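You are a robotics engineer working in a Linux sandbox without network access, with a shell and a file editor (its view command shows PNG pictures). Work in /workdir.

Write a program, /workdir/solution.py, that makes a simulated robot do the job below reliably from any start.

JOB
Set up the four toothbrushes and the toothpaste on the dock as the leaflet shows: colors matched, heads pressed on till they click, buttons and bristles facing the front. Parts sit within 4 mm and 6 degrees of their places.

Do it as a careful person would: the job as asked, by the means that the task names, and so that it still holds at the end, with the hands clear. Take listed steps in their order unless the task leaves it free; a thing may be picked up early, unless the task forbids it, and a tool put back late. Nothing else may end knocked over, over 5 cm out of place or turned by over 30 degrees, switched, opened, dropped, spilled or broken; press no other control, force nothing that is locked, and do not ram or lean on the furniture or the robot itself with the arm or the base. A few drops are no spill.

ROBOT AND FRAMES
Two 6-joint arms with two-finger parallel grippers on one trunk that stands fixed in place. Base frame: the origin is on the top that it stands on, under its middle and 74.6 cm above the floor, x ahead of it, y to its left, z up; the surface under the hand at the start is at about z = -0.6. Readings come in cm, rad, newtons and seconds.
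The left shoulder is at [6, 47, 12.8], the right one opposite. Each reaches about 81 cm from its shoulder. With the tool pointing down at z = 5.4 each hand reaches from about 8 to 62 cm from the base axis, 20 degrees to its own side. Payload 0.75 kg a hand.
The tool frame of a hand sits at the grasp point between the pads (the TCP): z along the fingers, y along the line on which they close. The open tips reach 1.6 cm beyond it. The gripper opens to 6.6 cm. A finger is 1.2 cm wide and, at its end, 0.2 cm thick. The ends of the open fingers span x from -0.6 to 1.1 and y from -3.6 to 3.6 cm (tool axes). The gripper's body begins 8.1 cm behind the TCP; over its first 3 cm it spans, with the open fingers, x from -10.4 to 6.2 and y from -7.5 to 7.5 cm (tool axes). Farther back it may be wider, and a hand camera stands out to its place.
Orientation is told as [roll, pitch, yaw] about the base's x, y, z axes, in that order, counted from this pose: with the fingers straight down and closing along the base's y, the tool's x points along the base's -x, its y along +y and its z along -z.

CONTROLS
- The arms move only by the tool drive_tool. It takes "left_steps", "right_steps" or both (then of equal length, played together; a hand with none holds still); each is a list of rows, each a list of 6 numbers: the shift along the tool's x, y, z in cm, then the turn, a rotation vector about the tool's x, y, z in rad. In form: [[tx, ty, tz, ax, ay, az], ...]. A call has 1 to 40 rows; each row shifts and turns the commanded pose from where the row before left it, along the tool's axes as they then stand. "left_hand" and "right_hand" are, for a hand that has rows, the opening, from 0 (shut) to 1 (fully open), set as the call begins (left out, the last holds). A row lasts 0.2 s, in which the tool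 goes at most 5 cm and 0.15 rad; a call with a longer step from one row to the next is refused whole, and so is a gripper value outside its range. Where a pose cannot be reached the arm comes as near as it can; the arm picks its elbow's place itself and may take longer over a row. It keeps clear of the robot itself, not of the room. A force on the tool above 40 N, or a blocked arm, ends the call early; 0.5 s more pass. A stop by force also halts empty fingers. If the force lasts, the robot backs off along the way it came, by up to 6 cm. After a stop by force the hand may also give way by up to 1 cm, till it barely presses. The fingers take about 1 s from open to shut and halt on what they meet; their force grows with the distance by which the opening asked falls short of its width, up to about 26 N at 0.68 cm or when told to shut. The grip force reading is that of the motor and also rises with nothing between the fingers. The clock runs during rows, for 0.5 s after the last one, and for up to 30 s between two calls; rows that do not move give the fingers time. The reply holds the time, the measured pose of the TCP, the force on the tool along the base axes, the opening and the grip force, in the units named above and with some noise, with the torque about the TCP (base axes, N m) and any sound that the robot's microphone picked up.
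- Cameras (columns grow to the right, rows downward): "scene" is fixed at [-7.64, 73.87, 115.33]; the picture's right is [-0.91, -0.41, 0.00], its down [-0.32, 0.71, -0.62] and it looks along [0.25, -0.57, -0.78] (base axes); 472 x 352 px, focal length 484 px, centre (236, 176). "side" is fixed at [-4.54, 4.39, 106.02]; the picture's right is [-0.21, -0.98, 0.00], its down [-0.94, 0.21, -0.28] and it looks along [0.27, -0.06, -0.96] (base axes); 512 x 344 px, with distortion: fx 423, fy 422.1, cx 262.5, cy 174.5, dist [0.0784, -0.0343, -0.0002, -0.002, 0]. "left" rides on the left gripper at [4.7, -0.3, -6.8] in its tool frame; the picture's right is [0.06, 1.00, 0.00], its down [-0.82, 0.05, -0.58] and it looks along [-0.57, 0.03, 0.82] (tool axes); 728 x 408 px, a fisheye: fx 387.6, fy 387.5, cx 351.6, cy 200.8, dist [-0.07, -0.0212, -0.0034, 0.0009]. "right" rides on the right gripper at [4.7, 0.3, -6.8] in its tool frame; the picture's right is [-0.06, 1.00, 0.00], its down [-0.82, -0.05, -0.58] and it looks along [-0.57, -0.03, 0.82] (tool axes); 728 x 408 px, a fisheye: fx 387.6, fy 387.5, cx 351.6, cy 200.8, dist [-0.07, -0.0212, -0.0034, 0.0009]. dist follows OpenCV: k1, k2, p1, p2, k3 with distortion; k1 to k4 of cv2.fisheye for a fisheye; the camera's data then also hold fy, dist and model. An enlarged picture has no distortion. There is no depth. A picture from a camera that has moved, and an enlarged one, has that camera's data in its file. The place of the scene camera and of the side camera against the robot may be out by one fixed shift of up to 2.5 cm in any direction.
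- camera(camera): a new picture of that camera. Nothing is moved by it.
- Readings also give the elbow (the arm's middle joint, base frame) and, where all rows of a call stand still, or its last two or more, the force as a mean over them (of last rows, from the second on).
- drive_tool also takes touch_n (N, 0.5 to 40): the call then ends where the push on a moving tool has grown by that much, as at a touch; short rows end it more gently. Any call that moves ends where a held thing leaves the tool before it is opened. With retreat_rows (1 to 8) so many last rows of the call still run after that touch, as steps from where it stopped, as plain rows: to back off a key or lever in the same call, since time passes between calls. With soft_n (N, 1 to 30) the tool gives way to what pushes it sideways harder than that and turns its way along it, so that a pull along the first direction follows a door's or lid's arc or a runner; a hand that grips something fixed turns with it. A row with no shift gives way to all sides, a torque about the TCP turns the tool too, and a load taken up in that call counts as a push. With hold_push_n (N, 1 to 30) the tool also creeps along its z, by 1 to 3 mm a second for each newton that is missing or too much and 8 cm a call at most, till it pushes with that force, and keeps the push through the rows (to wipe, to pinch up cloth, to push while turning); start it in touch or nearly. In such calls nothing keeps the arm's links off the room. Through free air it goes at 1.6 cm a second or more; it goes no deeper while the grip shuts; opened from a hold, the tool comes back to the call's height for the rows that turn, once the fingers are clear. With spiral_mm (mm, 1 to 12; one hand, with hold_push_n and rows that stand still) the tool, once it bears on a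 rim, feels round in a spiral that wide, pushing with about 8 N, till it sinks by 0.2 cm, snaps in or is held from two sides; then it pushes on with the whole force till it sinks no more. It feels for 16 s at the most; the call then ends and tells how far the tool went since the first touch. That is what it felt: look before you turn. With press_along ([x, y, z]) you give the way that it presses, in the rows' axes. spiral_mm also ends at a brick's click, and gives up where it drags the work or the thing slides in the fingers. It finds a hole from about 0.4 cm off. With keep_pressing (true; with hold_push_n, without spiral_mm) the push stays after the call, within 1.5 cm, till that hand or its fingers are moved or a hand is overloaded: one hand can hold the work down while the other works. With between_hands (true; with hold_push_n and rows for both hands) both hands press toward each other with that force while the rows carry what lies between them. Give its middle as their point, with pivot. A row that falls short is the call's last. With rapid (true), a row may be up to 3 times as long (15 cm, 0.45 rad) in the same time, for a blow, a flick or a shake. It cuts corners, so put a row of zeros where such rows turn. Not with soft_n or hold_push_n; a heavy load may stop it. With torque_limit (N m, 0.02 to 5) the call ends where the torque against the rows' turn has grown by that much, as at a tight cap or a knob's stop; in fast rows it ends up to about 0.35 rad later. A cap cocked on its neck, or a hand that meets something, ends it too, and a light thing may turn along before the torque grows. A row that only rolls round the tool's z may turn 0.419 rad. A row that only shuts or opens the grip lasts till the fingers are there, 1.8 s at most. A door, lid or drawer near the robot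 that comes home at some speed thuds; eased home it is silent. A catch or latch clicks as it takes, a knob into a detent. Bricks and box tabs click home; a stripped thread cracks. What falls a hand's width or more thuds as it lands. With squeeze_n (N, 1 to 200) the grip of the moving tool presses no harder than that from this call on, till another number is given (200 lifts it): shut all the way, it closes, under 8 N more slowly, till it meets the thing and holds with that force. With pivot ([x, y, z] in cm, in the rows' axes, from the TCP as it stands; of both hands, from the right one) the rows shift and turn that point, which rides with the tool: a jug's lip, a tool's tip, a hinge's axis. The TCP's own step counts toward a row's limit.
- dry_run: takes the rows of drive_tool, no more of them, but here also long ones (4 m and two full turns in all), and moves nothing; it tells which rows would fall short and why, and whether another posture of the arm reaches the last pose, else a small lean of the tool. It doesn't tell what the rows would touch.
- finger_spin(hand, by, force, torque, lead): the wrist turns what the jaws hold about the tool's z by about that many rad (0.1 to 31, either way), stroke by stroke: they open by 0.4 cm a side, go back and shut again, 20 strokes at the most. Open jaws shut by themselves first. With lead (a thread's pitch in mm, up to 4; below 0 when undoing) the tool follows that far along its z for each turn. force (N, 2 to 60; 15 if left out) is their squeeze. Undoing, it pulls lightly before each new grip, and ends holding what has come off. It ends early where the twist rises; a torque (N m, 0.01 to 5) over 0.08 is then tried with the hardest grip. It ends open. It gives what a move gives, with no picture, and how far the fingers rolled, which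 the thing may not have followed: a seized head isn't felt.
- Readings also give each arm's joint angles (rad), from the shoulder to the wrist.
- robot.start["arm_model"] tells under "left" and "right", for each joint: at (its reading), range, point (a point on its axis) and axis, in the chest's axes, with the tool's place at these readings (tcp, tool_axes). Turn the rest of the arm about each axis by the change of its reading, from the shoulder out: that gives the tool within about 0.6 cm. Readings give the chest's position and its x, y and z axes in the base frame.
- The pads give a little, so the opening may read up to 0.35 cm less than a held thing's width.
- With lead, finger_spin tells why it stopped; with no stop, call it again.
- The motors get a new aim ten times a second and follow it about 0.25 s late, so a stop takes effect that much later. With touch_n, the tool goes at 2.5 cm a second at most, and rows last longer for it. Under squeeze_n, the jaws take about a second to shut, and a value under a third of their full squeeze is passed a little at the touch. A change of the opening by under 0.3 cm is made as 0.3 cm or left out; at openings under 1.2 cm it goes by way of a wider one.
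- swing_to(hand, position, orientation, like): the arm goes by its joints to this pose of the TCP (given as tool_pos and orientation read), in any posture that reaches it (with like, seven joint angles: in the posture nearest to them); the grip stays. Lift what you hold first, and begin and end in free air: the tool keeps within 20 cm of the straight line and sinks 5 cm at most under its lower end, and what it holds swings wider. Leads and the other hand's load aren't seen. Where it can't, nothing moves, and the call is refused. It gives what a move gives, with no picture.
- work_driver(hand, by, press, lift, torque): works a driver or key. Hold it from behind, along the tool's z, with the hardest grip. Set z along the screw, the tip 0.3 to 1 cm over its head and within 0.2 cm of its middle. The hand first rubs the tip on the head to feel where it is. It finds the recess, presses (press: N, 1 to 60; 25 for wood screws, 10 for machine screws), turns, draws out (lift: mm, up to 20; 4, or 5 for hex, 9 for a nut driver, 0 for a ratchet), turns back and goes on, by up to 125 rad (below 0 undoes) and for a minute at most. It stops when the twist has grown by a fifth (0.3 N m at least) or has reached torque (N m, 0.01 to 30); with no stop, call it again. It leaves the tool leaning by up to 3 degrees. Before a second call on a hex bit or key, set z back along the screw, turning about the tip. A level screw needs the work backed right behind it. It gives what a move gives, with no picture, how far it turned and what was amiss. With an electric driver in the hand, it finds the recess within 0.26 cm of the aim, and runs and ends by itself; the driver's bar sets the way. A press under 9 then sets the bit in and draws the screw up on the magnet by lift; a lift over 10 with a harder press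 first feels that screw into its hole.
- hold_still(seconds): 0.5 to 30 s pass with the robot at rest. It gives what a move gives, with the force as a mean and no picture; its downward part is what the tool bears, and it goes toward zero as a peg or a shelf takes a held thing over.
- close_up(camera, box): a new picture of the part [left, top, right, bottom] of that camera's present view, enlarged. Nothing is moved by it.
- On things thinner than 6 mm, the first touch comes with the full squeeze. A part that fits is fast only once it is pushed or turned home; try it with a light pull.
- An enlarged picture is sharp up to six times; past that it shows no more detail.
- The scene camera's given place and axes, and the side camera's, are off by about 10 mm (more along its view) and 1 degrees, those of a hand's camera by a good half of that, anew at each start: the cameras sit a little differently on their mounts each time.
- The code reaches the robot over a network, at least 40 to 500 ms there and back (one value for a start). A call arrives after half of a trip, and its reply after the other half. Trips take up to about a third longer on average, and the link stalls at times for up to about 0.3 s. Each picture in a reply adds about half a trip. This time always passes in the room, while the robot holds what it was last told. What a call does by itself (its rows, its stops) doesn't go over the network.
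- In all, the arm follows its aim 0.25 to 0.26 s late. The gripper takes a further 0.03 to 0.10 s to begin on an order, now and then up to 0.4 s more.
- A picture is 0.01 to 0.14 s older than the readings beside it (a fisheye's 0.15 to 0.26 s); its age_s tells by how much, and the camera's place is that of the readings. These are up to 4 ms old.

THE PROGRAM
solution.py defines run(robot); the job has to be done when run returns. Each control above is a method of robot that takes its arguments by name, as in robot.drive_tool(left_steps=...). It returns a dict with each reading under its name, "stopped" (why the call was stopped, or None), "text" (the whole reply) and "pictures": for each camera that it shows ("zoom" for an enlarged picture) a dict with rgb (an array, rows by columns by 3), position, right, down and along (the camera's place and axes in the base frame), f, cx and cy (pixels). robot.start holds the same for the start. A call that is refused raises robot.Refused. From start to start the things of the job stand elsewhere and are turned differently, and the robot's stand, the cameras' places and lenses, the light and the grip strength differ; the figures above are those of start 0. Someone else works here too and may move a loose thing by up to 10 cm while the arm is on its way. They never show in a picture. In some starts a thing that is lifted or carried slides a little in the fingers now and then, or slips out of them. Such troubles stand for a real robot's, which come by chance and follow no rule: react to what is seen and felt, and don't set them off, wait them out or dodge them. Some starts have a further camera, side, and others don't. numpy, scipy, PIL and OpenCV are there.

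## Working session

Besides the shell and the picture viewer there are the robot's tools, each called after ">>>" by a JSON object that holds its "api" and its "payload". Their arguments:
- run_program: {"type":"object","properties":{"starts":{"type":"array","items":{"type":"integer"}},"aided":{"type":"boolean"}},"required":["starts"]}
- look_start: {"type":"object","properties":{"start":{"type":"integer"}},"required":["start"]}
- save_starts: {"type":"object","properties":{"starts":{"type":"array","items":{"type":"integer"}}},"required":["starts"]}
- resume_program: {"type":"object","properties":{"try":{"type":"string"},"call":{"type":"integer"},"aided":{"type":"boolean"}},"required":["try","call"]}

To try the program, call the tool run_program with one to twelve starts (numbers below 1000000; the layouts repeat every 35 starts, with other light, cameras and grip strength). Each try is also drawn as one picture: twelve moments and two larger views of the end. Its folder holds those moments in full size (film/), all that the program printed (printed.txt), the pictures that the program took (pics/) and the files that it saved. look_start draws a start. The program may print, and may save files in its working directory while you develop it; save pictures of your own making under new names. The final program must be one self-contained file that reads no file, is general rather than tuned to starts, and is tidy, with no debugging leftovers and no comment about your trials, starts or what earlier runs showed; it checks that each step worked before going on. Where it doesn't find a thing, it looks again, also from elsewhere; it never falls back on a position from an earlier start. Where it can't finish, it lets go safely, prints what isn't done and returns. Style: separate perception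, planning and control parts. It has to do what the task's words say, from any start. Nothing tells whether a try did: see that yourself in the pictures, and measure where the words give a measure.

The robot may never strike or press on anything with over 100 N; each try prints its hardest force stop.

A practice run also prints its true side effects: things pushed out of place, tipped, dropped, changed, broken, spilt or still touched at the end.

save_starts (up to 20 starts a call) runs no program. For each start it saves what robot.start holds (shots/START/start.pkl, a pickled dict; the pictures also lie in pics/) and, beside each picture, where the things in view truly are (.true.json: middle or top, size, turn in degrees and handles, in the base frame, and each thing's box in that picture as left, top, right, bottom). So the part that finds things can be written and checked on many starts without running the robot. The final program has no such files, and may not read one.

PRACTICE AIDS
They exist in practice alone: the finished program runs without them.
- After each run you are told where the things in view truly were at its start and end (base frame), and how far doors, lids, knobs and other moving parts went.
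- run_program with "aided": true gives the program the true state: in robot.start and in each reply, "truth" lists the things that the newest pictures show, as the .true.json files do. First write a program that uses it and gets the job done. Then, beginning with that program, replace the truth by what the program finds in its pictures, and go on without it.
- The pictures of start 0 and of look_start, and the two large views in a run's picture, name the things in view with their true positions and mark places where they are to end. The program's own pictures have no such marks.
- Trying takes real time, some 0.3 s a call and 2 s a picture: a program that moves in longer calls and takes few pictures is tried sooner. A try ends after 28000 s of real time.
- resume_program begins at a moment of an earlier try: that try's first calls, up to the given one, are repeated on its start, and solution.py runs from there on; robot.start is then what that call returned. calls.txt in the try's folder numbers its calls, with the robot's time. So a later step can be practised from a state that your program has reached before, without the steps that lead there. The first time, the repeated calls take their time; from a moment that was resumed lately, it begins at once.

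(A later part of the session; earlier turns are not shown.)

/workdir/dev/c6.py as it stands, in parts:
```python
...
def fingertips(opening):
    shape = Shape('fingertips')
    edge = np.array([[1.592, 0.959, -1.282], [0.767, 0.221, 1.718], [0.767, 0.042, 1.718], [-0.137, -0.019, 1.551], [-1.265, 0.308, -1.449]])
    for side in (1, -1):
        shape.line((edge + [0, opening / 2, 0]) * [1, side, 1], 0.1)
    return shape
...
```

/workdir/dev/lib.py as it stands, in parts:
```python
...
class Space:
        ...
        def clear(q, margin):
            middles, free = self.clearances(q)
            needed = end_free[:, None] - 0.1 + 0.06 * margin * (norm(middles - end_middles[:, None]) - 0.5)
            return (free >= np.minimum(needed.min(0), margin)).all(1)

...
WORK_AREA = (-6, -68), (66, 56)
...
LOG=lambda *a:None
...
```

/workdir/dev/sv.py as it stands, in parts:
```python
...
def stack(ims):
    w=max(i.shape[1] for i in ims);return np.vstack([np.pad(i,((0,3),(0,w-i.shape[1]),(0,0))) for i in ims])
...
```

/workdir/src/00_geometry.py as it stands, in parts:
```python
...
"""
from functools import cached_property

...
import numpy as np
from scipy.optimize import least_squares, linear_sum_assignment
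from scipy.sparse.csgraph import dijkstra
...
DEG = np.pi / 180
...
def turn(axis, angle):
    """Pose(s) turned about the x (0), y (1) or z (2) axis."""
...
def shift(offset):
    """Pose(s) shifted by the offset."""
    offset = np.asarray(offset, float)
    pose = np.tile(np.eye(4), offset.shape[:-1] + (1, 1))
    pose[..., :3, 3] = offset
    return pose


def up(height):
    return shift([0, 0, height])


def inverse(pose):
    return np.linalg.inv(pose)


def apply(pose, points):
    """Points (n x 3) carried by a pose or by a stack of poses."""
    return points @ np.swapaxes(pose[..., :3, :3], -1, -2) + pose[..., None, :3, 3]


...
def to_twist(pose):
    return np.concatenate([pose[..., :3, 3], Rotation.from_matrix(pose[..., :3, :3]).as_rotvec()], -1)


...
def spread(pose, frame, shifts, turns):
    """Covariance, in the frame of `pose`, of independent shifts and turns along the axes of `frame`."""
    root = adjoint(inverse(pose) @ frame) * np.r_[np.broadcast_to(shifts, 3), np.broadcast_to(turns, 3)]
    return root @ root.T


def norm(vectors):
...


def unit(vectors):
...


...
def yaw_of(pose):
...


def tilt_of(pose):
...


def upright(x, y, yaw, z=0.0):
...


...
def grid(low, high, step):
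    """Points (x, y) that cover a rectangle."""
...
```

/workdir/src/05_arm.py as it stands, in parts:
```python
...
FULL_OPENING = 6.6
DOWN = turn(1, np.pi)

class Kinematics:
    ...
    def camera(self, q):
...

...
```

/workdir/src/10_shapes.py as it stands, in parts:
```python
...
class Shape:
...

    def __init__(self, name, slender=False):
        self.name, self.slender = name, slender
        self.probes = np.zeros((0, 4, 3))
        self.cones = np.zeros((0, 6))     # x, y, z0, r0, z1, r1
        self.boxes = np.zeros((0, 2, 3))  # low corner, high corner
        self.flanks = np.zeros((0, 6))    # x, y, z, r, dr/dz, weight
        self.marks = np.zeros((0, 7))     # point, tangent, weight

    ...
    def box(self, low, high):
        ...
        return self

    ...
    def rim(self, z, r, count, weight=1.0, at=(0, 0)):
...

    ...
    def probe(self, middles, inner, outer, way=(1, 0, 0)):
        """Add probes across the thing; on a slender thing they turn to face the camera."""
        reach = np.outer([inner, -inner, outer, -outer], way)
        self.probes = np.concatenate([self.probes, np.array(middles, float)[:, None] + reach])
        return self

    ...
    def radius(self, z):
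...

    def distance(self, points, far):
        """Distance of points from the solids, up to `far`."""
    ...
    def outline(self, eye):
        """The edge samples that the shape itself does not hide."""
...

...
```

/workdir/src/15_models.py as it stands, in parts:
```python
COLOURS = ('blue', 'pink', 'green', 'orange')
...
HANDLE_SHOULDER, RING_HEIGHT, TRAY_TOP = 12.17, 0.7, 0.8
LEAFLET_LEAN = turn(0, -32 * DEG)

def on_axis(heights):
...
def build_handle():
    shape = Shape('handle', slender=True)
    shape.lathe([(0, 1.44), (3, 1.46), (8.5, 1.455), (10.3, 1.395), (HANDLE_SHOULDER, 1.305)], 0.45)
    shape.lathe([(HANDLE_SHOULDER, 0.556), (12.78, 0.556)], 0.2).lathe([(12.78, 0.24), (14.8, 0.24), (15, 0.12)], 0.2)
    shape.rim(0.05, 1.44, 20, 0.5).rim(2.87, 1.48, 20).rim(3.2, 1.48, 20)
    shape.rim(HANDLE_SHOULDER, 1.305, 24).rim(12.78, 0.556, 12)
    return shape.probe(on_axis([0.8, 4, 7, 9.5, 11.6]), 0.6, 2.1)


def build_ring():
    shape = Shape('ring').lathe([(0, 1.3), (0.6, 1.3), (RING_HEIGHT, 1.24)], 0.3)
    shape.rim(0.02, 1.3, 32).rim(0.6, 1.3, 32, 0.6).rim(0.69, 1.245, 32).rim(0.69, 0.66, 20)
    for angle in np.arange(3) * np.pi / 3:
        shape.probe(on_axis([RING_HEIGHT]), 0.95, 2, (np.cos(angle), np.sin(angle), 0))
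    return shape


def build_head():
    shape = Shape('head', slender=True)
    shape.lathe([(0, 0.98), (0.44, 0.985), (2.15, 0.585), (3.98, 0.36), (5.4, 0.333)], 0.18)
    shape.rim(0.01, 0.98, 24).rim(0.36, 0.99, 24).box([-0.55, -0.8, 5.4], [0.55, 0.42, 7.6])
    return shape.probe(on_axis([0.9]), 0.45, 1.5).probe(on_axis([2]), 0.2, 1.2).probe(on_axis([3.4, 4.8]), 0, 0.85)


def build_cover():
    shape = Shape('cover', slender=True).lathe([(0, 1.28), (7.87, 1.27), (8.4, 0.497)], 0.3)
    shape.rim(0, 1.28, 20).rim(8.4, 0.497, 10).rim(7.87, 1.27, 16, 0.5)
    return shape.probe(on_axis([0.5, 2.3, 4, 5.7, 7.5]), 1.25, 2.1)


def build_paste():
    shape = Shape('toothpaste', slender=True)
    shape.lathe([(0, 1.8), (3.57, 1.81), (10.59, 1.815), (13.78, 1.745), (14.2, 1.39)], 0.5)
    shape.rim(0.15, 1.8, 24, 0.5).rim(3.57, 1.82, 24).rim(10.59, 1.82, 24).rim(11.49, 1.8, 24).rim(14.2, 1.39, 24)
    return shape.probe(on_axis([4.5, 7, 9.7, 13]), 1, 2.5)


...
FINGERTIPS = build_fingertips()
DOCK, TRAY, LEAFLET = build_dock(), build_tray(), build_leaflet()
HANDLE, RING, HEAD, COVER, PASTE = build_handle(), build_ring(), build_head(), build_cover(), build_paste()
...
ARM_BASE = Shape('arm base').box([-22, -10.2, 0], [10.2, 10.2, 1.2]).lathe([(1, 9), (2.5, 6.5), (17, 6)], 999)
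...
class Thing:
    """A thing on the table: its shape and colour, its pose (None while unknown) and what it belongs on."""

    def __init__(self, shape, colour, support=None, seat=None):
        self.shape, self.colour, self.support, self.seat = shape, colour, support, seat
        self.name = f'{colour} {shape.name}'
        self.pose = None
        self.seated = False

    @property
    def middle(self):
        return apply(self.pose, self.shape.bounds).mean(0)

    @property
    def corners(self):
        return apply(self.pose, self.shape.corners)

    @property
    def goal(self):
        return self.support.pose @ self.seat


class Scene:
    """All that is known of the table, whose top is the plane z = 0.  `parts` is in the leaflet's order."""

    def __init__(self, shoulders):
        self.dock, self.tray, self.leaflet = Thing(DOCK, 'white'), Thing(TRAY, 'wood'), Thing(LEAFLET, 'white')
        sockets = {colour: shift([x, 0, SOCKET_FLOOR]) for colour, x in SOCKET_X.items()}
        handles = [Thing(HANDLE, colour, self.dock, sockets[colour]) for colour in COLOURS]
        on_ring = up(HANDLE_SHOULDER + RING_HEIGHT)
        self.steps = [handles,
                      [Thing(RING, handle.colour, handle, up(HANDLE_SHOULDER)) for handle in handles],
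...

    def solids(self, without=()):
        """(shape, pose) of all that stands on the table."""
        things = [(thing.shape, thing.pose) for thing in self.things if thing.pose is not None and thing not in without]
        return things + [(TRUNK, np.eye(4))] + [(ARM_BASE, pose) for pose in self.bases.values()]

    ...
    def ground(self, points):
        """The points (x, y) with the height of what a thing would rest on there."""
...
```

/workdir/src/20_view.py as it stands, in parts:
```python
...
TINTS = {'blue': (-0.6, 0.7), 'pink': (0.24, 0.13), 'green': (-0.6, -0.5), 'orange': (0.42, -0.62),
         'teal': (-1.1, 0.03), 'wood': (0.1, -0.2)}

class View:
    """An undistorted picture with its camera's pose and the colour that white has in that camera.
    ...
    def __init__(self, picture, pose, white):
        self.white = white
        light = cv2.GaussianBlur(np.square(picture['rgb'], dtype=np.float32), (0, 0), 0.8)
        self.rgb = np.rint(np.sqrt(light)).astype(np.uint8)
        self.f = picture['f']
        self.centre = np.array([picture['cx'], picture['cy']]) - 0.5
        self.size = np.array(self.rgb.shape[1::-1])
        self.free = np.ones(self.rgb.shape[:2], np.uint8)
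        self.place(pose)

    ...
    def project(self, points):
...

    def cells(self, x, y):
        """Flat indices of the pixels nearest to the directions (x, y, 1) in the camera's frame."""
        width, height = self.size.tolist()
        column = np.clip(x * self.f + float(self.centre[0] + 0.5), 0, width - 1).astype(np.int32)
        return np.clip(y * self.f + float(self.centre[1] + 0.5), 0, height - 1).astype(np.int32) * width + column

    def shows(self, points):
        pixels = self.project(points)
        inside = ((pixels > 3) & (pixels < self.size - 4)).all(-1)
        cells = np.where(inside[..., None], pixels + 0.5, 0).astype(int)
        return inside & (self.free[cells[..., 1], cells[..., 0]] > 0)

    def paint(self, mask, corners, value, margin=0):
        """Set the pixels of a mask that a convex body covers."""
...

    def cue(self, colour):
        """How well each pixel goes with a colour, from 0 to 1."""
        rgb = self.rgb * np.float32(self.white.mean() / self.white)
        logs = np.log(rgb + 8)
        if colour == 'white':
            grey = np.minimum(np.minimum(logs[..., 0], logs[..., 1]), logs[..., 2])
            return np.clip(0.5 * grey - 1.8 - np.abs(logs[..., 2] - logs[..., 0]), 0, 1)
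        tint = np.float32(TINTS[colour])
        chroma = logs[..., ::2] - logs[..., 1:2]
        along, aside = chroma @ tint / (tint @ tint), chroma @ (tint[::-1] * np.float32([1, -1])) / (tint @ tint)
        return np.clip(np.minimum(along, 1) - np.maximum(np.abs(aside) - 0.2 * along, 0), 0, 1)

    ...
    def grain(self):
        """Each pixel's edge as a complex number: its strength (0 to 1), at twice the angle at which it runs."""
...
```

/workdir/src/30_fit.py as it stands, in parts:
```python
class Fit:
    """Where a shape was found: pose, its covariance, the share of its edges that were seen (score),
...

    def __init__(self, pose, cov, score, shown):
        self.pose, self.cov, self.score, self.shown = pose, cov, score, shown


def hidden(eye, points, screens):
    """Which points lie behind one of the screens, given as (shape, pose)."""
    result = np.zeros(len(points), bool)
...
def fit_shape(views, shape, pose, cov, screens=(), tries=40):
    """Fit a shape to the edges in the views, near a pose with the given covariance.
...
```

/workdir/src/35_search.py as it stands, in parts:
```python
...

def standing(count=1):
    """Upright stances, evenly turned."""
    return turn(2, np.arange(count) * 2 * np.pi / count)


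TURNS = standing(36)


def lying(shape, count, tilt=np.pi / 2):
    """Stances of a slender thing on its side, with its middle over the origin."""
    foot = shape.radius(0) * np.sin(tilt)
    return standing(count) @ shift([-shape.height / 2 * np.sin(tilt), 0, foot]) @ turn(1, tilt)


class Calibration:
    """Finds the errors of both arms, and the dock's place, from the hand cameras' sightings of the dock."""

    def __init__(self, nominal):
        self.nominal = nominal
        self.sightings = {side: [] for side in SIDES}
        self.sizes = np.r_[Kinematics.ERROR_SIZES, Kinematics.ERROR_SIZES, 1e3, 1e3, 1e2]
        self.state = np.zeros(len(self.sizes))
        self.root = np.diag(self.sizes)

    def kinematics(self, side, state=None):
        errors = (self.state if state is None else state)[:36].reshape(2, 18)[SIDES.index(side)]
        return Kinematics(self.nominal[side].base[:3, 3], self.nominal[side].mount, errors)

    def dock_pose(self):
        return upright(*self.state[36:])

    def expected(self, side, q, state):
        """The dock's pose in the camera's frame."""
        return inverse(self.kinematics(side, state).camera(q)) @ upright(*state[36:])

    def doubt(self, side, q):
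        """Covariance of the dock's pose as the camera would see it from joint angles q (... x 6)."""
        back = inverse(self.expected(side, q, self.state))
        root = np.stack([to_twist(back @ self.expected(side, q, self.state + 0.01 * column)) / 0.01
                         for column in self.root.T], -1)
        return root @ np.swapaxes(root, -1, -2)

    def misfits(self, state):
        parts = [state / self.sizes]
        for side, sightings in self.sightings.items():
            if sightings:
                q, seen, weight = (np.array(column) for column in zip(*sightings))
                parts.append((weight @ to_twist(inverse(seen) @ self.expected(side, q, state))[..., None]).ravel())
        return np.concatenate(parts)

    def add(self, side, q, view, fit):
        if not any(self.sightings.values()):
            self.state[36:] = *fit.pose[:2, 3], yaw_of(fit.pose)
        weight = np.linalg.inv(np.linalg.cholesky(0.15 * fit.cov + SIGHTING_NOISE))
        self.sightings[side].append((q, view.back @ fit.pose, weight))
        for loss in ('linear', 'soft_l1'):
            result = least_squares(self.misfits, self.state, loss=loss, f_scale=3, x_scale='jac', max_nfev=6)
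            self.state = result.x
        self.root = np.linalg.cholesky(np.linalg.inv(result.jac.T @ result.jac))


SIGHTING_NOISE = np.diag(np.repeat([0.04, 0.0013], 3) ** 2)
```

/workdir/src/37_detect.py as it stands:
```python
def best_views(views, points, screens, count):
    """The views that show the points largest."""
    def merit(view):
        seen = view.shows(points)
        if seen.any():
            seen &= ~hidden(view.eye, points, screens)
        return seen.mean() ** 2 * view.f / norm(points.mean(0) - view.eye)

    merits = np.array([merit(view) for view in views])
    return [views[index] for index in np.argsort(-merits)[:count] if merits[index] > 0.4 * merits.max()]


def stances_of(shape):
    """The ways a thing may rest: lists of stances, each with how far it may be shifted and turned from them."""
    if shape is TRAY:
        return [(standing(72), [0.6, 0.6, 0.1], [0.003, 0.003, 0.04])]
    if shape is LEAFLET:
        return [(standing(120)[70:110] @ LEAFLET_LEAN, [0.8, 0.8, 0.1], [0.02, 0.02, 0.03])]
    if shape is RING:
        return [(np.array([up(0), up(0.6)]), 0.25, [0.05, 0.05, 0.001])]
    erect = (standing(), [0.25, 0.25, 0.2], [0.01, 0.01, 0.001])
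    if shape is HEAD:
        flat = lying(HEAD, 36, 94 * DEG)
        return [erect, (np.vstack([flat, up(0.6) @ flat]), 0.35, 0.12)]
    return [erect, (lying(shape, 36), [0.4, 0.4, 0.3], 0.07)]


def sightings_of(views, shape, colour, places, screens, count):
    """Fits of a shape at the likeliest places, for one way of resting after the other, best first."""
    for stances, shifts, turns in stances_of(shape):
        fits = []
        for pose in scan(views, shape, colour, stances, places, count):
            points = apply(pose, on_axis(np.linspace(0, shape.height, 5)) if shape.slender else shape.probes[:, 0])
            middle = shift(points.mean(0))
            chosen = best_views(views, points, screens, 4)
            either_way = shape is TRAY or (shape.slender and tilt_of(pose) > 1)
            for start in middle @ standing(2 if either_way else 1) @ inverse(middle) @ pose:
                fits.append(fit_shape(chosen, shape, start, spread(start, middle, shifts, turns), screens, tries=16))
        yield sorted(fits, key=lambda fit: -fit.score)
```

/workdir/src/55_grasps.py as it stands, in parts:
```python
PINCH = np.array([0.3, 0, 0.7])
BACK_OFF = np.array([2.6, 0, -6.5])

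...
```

View /workdir/view/a.png

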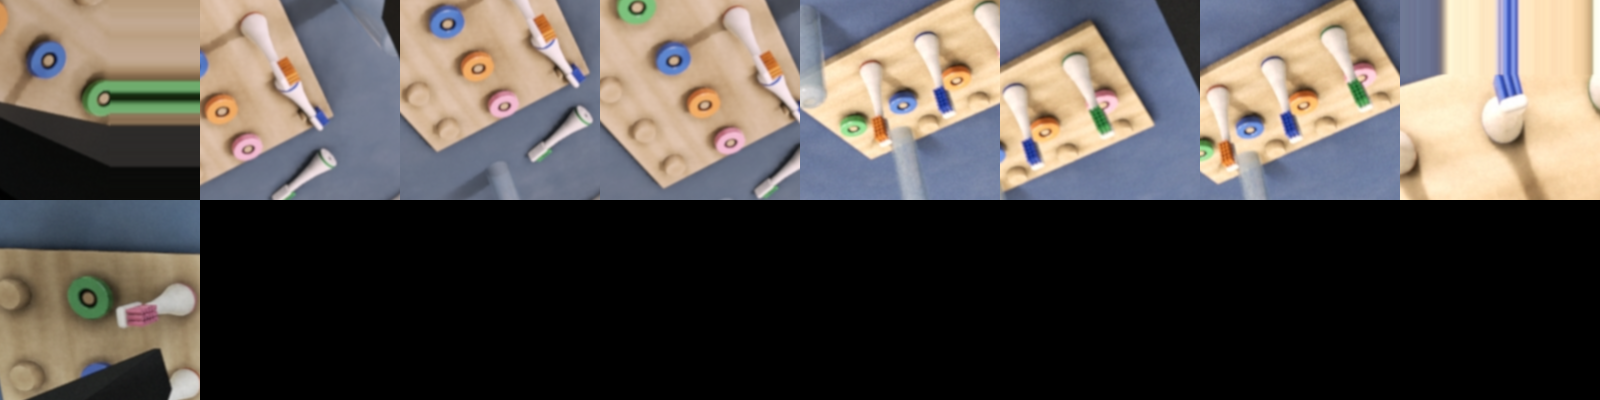

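```bash
cd /workdir
python3 - <<'E'
import re,os
def sub(f,a,b):
    s=open(f).read();assert a in s,(f,a);open(f,'w').write(s.replace(a,b))
open('dev/ed.py','w').write('''def sub(f,a,b):
    import glob
    f=glob.glob('/workdir/src/%s*'%f)[0] if '/' not in f else f
    s=open(f).read();assert s.count(a)==1,(f,s.count(a),a);open(f,'w').write(s.replace(a,b))
def cut(f,a,b,new):
    import glob
    f=glob.glob('/workdir/src/%s*'%f)[0] if '/' not in f else f
    s=open(f).read();i=s.index(a);j=s.index(b,i+1) if b else len(s);open(f,'w').write(s[:i]+new+s[j:])
''')
f='src/10_shapes.py'
sub(f,"def __init__(self, name, slender=False):\n        self.name, self.slender = name, slender","def __init__(self, name):\n        self.name = name")
sub(f,'"""Add probes across the thing; on a slender thing they turn to face the camera."""','"""Add probes across the thing."""')
f='src/15_models.py'
sub(f,", slender=True","")
sub(f,'''    shape.rim(HANDLE_SHOULDER, 1.305, 24).rim(12.78, 0.556, 12)
    return shape.probe(on_axis([0.8, 4, 7, 9.5, 11.6]), 0.6, 2.1)''','''    return shape.rim(HANDLE_SHOULDER, 1.305, 24).rim(12.78, 0.556, 12)''')
sub(f,'''    shape.rim(0.02, 1.3, 32).rim(0.6, 1.3, 32, 0.6).rim(0.69, 1.245, 32).rim(0.69, 0.66, 20)
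    for angle in np.arange(3) * np.pi / 3:
        shape.probe(on_axis([RING_HEIGHT]), 0.95, 2, (np.cos(angle), np.sin(angle), 0))
    return shape''','''    return shape.rim(0.02, 1.3, 32).rim(0.6, 1.3, 32, 0.6).rim(0.69, 1.245, 32).rim(0.69, 0.66, 20)''')
sub(f,'''    shape.rim(0.01, 0.98, 24).rim(0.36, 0.99, 24).box([-0.55, -0.8, 5.4], [0.55, 0.42, 7.6])
    return shape.probe(on_axis([0.9]), 0.45, 1.5).probe(on_axis([2]), 0.2, 1.2).probe(on_axis([3.4, 4.8]), 0, 0.85)''','''    return shape.rim(0.01, 0.98, 24).rim(0.36, 0.99, 24).box([-0.55, -0.8, 5.4], [0.55, 0.42, 7.6])''')
sub(f,'''    shape.rim(0, 1.28, 20).rim(8.4, 0.497, 10).rim(7.87, 1.27, 16, 0.5)
    return shape.probe(on_axis([0.5, 2.3, 4, 5.7, 7.5]), 1.25, 2.1)''','''    return shape.rim(0, 1.28, 20).rim(8.4, 0.497, 10).rim(7.87, 1.27, 16, 0.5)''')
sub(f,'''    shape.rim(0.15, 1.8, 24, 0.5).rim(3.57, 1.82, 24).rim(10.59, 1.82, 24).rim(11.49, 1.8, 24).rim(14.2, 1.39, 24)
    return shape.probe(on_axis([4.5, 7, 9.7, 13]), 1, 2.5)''','''    shape.rim(0.15, 1.8, 24, 0.5).rim(3.57, 1.82, 24).rim(10.59, 1.82, 24)
    return shape.rim(11.49, 1.8, 24).rim(14.2, 1.39, 24)''')
sub(f,'''TRUNK = ''','''# The heights between which a part wears its colour.
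BANDS = {HANDLE: (3.6, 11.6), RING: (0.3, 0.6), HEAD: (0.16, 0.3), COVER: (1, 7), PASTE: (4, 10)}
TRUNK = ''')
sub(f,'''    """A thing on the table: its shape and colour, its pose (None while unknown) and what it belongs on."""
''','''    """A thing on the table: its shape and colour, its pose (None while unknown) and where on what it belongs."""
''')
sub(f,'''        self.pose = None
        self.seated = False
''','''        self.pose = self.last_place = None
        self.held = self.front_known = self.clicked = self.done = False

    def lose(self, place):
        """The thing is no longer where it was, but likely near the given place."""
        self.pose, self.last_place = None, place
        self.held = self.front_known = self.clicked = self.done = False
''')
sub(f,'''        return self.support.pose @ self.seat
''','''        return self.support.pose @ self.seat

    @property
    def offset(self):
        """The pose as seen from the goal."""
        return inverse(self.goal) @ self.pose

    def sits(self, lift=0.0):
        """Whether it stands on its seat, or up to `lift` over it, however it is turned."""
        offset = self.offset
        return norm(offset[:2, 3]) < 0.35 and -0.35 < offset[2, 3] < lift + 0.3 and tilt_of(offset) < 5.5 * DEG
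''')
sub(f,'''    def solids(self''','''    def missing(self):
        return [thing for thing in self.things if thing.pose is None and not thing.held]

    def solids(self''')
os.remove('src/36_outline.py')
s=open('src/35_search.py').read();cal=s[s.index('class Calibration'):]
open('src/39_calibration.py','w').write(cal)
open('src/35_search.py','w').write('''def standing(count=1):
    """Upright stances, evenly turned."""
    return turn(2, np.arange(count) * 2 * np.pi / count)


TURNS = standing(36)


def lying(shape, count, tilt=np.pi / 2):
    """Stances of a slender thing on its side, with its middle over the origin."""
    foot = shape.radius(0) * np.sin(tilt)
    return standing(count) @ shift([-shape.height / 2 * np.sin(tilt), 0, foot]) @ turn(1, tilt)


def stances_of(shape):
    """The ways a thing may rest: lists of stances, each with how far it may be shifted and turned from them."""
    if shape in (DOCK, TRAY):
        return [(standing(72)[:36], [0.6, 0.6, 0.1], [0.003, 0.003, 0.04])]
    if shape is LEAFLET:
        return [(standing(120)[65:115] @ LEAFLET_LEAN, [0.8, 0.8, 0.1], [0.02, 0.02, 0.03])]
    if shape is RING:
        return [(np.array([up(0), up(0.6)]), 0.25, [0.05, 0.05, 0.001])]
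    erect = (standing(), [0.3, 0.3, 0.15], [0.01, 0.01, 0.001])
    if shape is HEAD:
        flat = lying(HEAD, 36, 94 * DEG)
        return [erect, (np.vstack([flat, up(0.6) @ flat]), 0.35, 0.12)]
    return [erect, (lying(shape, 48), [0.4, 0.4, 0.3], 0.07)]


def peaks(scores, stances, places, count, least):
    """Poses at the highest scores (by stance and place) that lie apart."""
    best, poses = scores.max(0), []
    while len(poses) < count and best.max(initial=0) > least:
        place = np.argmax(best)
        poses.append(shift(places[place]) @ stances[np.argmax(scores[:, place])])
        best[norm(places - places[place]) < 1.8] = 0
    return poses


def scan_contrast(views, thing, stances, places, count):
    """The likeliest poses of a large thing: where its colour shows on its probes and not beside them."""
    total, shown = np.zeros((2, len(stances), len(places)), np.float32)
    for view in views:
        near = np.flatnonzero((np.abs(view.project(places) - view.size / 2) < 0.58 * view.size).all(1))
        origins = apply(view.back, places[near]).T.astype(np.float32)
        cue = np.where(view.free > 0, view.cue(thing.colour), np.float32(-1))
        for index, stance in enumerate(stances):
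            probes = (thing.shape.probes @ (view.back @ stance)[:3, :3].T).astype(np.float32)
            values = cue.take(view.cells(*(probes.T[..., None] + origins[:, None, None])))
            seen = values.min(0) >= 0
            total[index, near] += (np.clip(4 * (values[:2].min(0) - values[2:].max(0)), 0, 1) * seen).mean(0)
            shown[index, near] += seen.mean(0)
    return peaks(total / (shown + 0.7), stances, places, count, 0.1)


def outline_match(view, grain, samples, stance, places):
    """How well the picture's edges run along the outline of a round part, in one stance at each of the places.

    `samples` are points and tangents of the outline as seen from the part's front."""
    axis = (view.back @ stance)[:3, 2].astype(np.float32)
    origins = apply(view.back, places + stance[:3, 3]).astype(np.float32)
    across = unit(np.cross(origins, axis))
    frames = np.stack([across, np.cross(axis, across), np.broadcast_to(axis, across.shape), origins]).transpose(2, 0, 1)
    x, y, z = np.c_[samples[:, :3], np.ones(len(samples))].astype(np.float32) @ frames
    dx, dy, dz = samples[:, 3:6].astype(np.float32) @ frames[:, :3]
    dx, dy = dx * z - x * dz, dy * z - y * dz
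    edges = grain.take(view.cells(x, y, z))
    return ((edges.real * (dx * dx - dy * dy) + edges.imag * 2 * dx * dy) / (dx * dx + dy * dy + 1e-9)).mean(0)


def scan_outlines(view, grain, shape, stances, places, count):
    """The likeliest poses of a round part, among the given stances at the given places."""
    samples = shape.outline(np.array([0, -20, 35] if tilt_of(stances[0]) < 1 else [0, -35, shape.height / 2]))
    samples = samples[np.linspace(0, len(samples) - 1, 36).astype(int)]
    middles = apply(view.back, places + (stances[0] @ up(shape.height / 2))[:3, 3])
    busy = cv2.blur(np.abs(grain), (45, 45)) * view.free
    places = places[(busy.take(view.cells(*middles.T)) > 0.2) & (norm(middles) < 52)]
    scores = np.array([outline_match(view, grain, samples, stance, places) for stance in stances])
    return peaks(scores, stances, places, count, 0.58)
''')
open('src/37_detect.py','w').write('''def best_views(views, points, screens, count):
    """The views that show the points largest."""
    def merit(view):
        seen = view.shows(points) & ~hidden(view.eye, points, screens)
        return seen.mean() ** 2 * view.f / norm(points.mean(0) - view.eye)

    merits = np.array([merit(view) for view in views])
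    return [views[index] for index in np.argsort(-merits)[:count] if merits[index] > 0.4 * merits.max()]


def find_large(views, thing, screens=(), slack=(0, 0)):
    """The best fit of the dock, the tray or the leaflet; `slack` is what the cameras' height and tilt may be off."""
    (stances, shifts, turns), = stances_of(thing.shape)
    shifts, turns = np.add(shifts, [0, 0, slack[0]]), np.add(turns, [slack[1], slack[1], 0])
    fits = [Fit(None, None, 0.0, 0.0)]
    for pose in scan_contrast(views, thing, stances, np.pad(grid(*WORK_AREA, 1), ((0, 0), (0, 1))), 3):
        chosen = best_views(views, apply(pose, thing.shape.probes[:, :2].reshape(-1, 3)), screens, 4)
        for start in pose @ standing(1 if thing.shape is LEAFLET else 2):
            fits.append(fit_shape(chosen, thing.shape, start, spread(start, shift(start[:3, 3]), shifts, turns),
                                  screens, tries=80 // max(len(chosen), 1)))
    return max(fits, key=lambda fit: fit.score * (fit.shown > 0.5))


def unexplained_grain(view, scene):
    """The view's edges without those of the things that are known."""
    mask = view.free.copy()
    for shape, pose in scene.solids([scene.tray]):
        corners = apply(pose, shape.corners * [1, shape is not LEAFLET, 1])
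        if shape not in (TRUNK, ARM_BASE) and (apply(view.back, corners)[:, 2] > 0).any():
            view.paint(mask, corners, 0)
    return view.grain * mask


def guesses(view, scene, shape):
    """Poses, with their covariances, at which the view may show a missing part of the shape."""
    places = scene.ground(grid(*WORK_AREA, 0.33))
    for stances, shifts, turns in stances_of(shape):
        wanted = sum(part.shape is shape for part in scene.missing())
        if wanted:
            for pose in scan_outlines(view, unexplained_grain(view, scene), shape, stances, places, wanted + 2):
                yield pose, spread(pose, shift((pose @ up(shape.height / 2))[:3, 3]), shifts, turns)


def overlaps(shape, pose, solids):
    """Whether a part in this pose would stand inside one of the solids."""
    points = apply(pose, on_axis(np.linspace(0.2, 0.8, 5) * shape.height))
    return any((other.distance(apply(inverse(place), points), 1) < 0.15).mean() > 0.3 for other, place in solids)


def colour_of(view, shape, pose):
    """The colour that a part wears, or 'clear' if it shows none."""
    eye = apply(inverse(pose), view.eye[None])[0]
    heights, angles = (values.ravel() for values in np.meshgrid(
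        np.linspace(*BANDS[shape], 5), np.arctan2(eye[1], eye[0]) + np.linspace(-0.8, 0.8, 9)))
    radii = 0.99 * shape.radius(heights)
    points = apply(pose, np.c_[radii * np.cos(angles), radii * np.sin(angles), heights])
    rgb = view.rgb.reshape(-1, 3)[view.cells(*apply(view.back, points).T)]
    shares = {colour: np.median(view.cue(colour, rgb)) for colour in COLOURS + ('teal',)}
    LOG('   colour', np.median(np.log(rgb[:, ::2] / view.white[::2] * view.white.mean() + 8) - np.log(rgb[:, 1:2] / view.white[1] * view.white.mean() + 8), 0), np.array(list(shares.values())))
    return max(shares, key=shares.get) if max(shares.values()) > (0.7 if shape is COVER else 0.35) else 'clear'


def fit_again(view, thing, screens, slack):
    """Fit a thing near where it is known to be, `slack` being how far it may have shifted."""
    pose, shape = thing.pose, thing.shape
    if tilt_of(pose) > 6 * DEG:
        return fit_shape([view], shape, pose, spread(pose, shift(thing.middle), [slack, slack, 0.2], 0.05), screens)
    pose = upright(*pose[:2, 3], yaw_of(pose), pose[2, 3])
    turns = [0.003, 0.003, slack / 15] if thing.support is None else [0.03 if shape is RING else 0.012] * 2 + [1e-4]
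    return fit_shape([view], shape, pose, spread(pose, pose, [slack, slack, 0.12], turns), screens)


def fit_in_hand(view, shape, tool, in_hand):
    """Fit a held part, first close to where it was in the hand, then as if it had slid."""
    pose = tool @ in_hand
    for slack in (1, 3):
        fit = fit_shape([view], shape, pose, spread(pose, tool @ shift(PINCH), [0.2 * slack, 0.06, 0.2 * slack],
                                                   [0.025, 0.06 * slack, 0.025]), tries=40 * slack)
        if fit.score > 0.7:
            break
    return fit
''')
f='src/20_view.py'
s=open(f).read();a=s.index('    def cells(');b=s.index('    def shows(')
open(f,'w').write(s[:a]+'''    def cells(self, x, y, z):
        """Flat indices of the pixels nearest to points in the camera's frame."""
        (width, height), scale = self.size.tolist(), self.f / np.maximum(z, 1)
        column = np.clip(x * scale + float(self.centre[0] + 0.5), 0, width - 1).astype(np.int32)
        return np.clip(y * scale + float(self.centre[1] + 0.5), 0, height - 1).astype(np.int32) * width + column

'''+s[b:])
sub(f,"self.free = np.ones(self.rgb.shape[:2], np.uint8)","self.free = np.pad(np.ones(self.size[::-1] - 2, np.uint8), 1)")
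sub(f,'''    def cue(self, colour):
        """How well each pixel goes with a colour, from 0 to 1."""
        rgb = self.rgb * ''','''    def cue(self, colour, rgb=None):
        """How well each pixel, or each of the given ones, goes with a colour, from 0 to 1."""
        rgb = (self.rgb if rgb is None else rgb) * ''')
sub(f,"'wood': (0.1, -0.2)","'wood': (0.08, -0.17)")
sub('src/30_fit.py','''cov, score, shown

''','''cov, score, shown

    def good(self, shown):
        return self.score > 0.55 and self.shown > shown

''')
sub('src/15_models.py',"LEAFLET_LEAN =","WORK_AREA = (-6, -68), (66, 58)\nLEAFLET_LEAN =")
sub('src/55_grasps.py',"PINCH = np.array([0.3, 0, 0.7])\n","")
sub('src/05_arm.py',"DOWN = turn","PINCH = np.array([0.3, 0, 0.7])  # where the pads hold a thing, in the tool's frame\nDOWN = turn")
f='src/39_calibration.py'
sub(f,'''    """Finds the errors of both arms, and the dock's place, from the hand cameras' sightings of the dock."""
''','''    """Finds the errors of both arms, and the dock's place, from the hand cameras' sightings of the dock
    and of their own fingertips."""

    NOISE = np.diag(np.repeat([0.04, 0.0013], 3) ** 2)
''')
s=open(f).read();a=s.index('    def misfits(')
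open(f,'w').write(s[:a].replace("        self.sizes = np","        self.fingertips = {}\n        self.sizes = np")+'''    def misfits(self, state):
        parts = [state / self.sizes]
        for side, sightings in self.sightings.items():
            if sightings:
                q, seen, weight = (np.array(column) for column in zip(*sightings))
                parts.append((weight @ to_twist(inverse(seen) @ self.expected(side, q, state))[..., None]).ravel())
        for side, seen in self.fingertips.items():
            parts.append(to_twist(self.kinematics(side, state).mount @ seen) / np.repeat([0.02, 0.012], 3))
        return np.concatenate(parts)

    def solve(self):
        """Fit the state to the sightings; return the worst misfit."""
        for loss in ('linear', 'soft_l1'):
            result = least_squares(self.misfits, self.state, loss=loss, f_scale=3, x_scale='jac', max_nfev=6)
            self.state = result.x
        self.root = np.linalg.cholesky(np.linalg.inv(result.jac.T @ result.jac))
        return np.abs(result.fun).max()

    def add_dock(self, side, q, view, fit):
        """Take in a sighting; if the arm's sightings then contradict each other, drop them all."""
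        if not any(self.sightings.values()):
            self.state = np.r_[np.zeros(36), fit.pose[:2, 3], yaw_of(fit.pose)]
        weight = np.linalg.inv(np.linalg.cholesky(0.15 * fit.cov + self.NOISE))
        self.sightings[side].append((q, view.back @ fit.pose, weight))
        if self.solve() > 15:
            LOG('CONTRADICTION')
            self.sightings[side].clear()
            self.solve()

    def add_fingertips(self, side, views):
        """Take in where the open fingers are in the views of a hand's camera."""
        views = [copy(view) for view in views]
        for view in views:
            view.place(self.kinematics(side).mount)
            view.free = np.ones_like(view.free)
        fit = fit_shape(views, FINGERTIPS, np.eye(4), spread(np.eye(4), np.eye(4), 0.15, 0.01), tries=12)
        LOG('fingers', fit.score, to_twist(fit.pose))
        if fit.good(0.5):
            self.fingertips[side] = views[0].back @ fit.pose
            self.solve()
''')
sub('src/00_geometry.py',"from functools","from copy import copy\nfrom functools")
sub('src/00_geometry.py',", linear_sum_assignment","")
E
```

```text
(no output)
```

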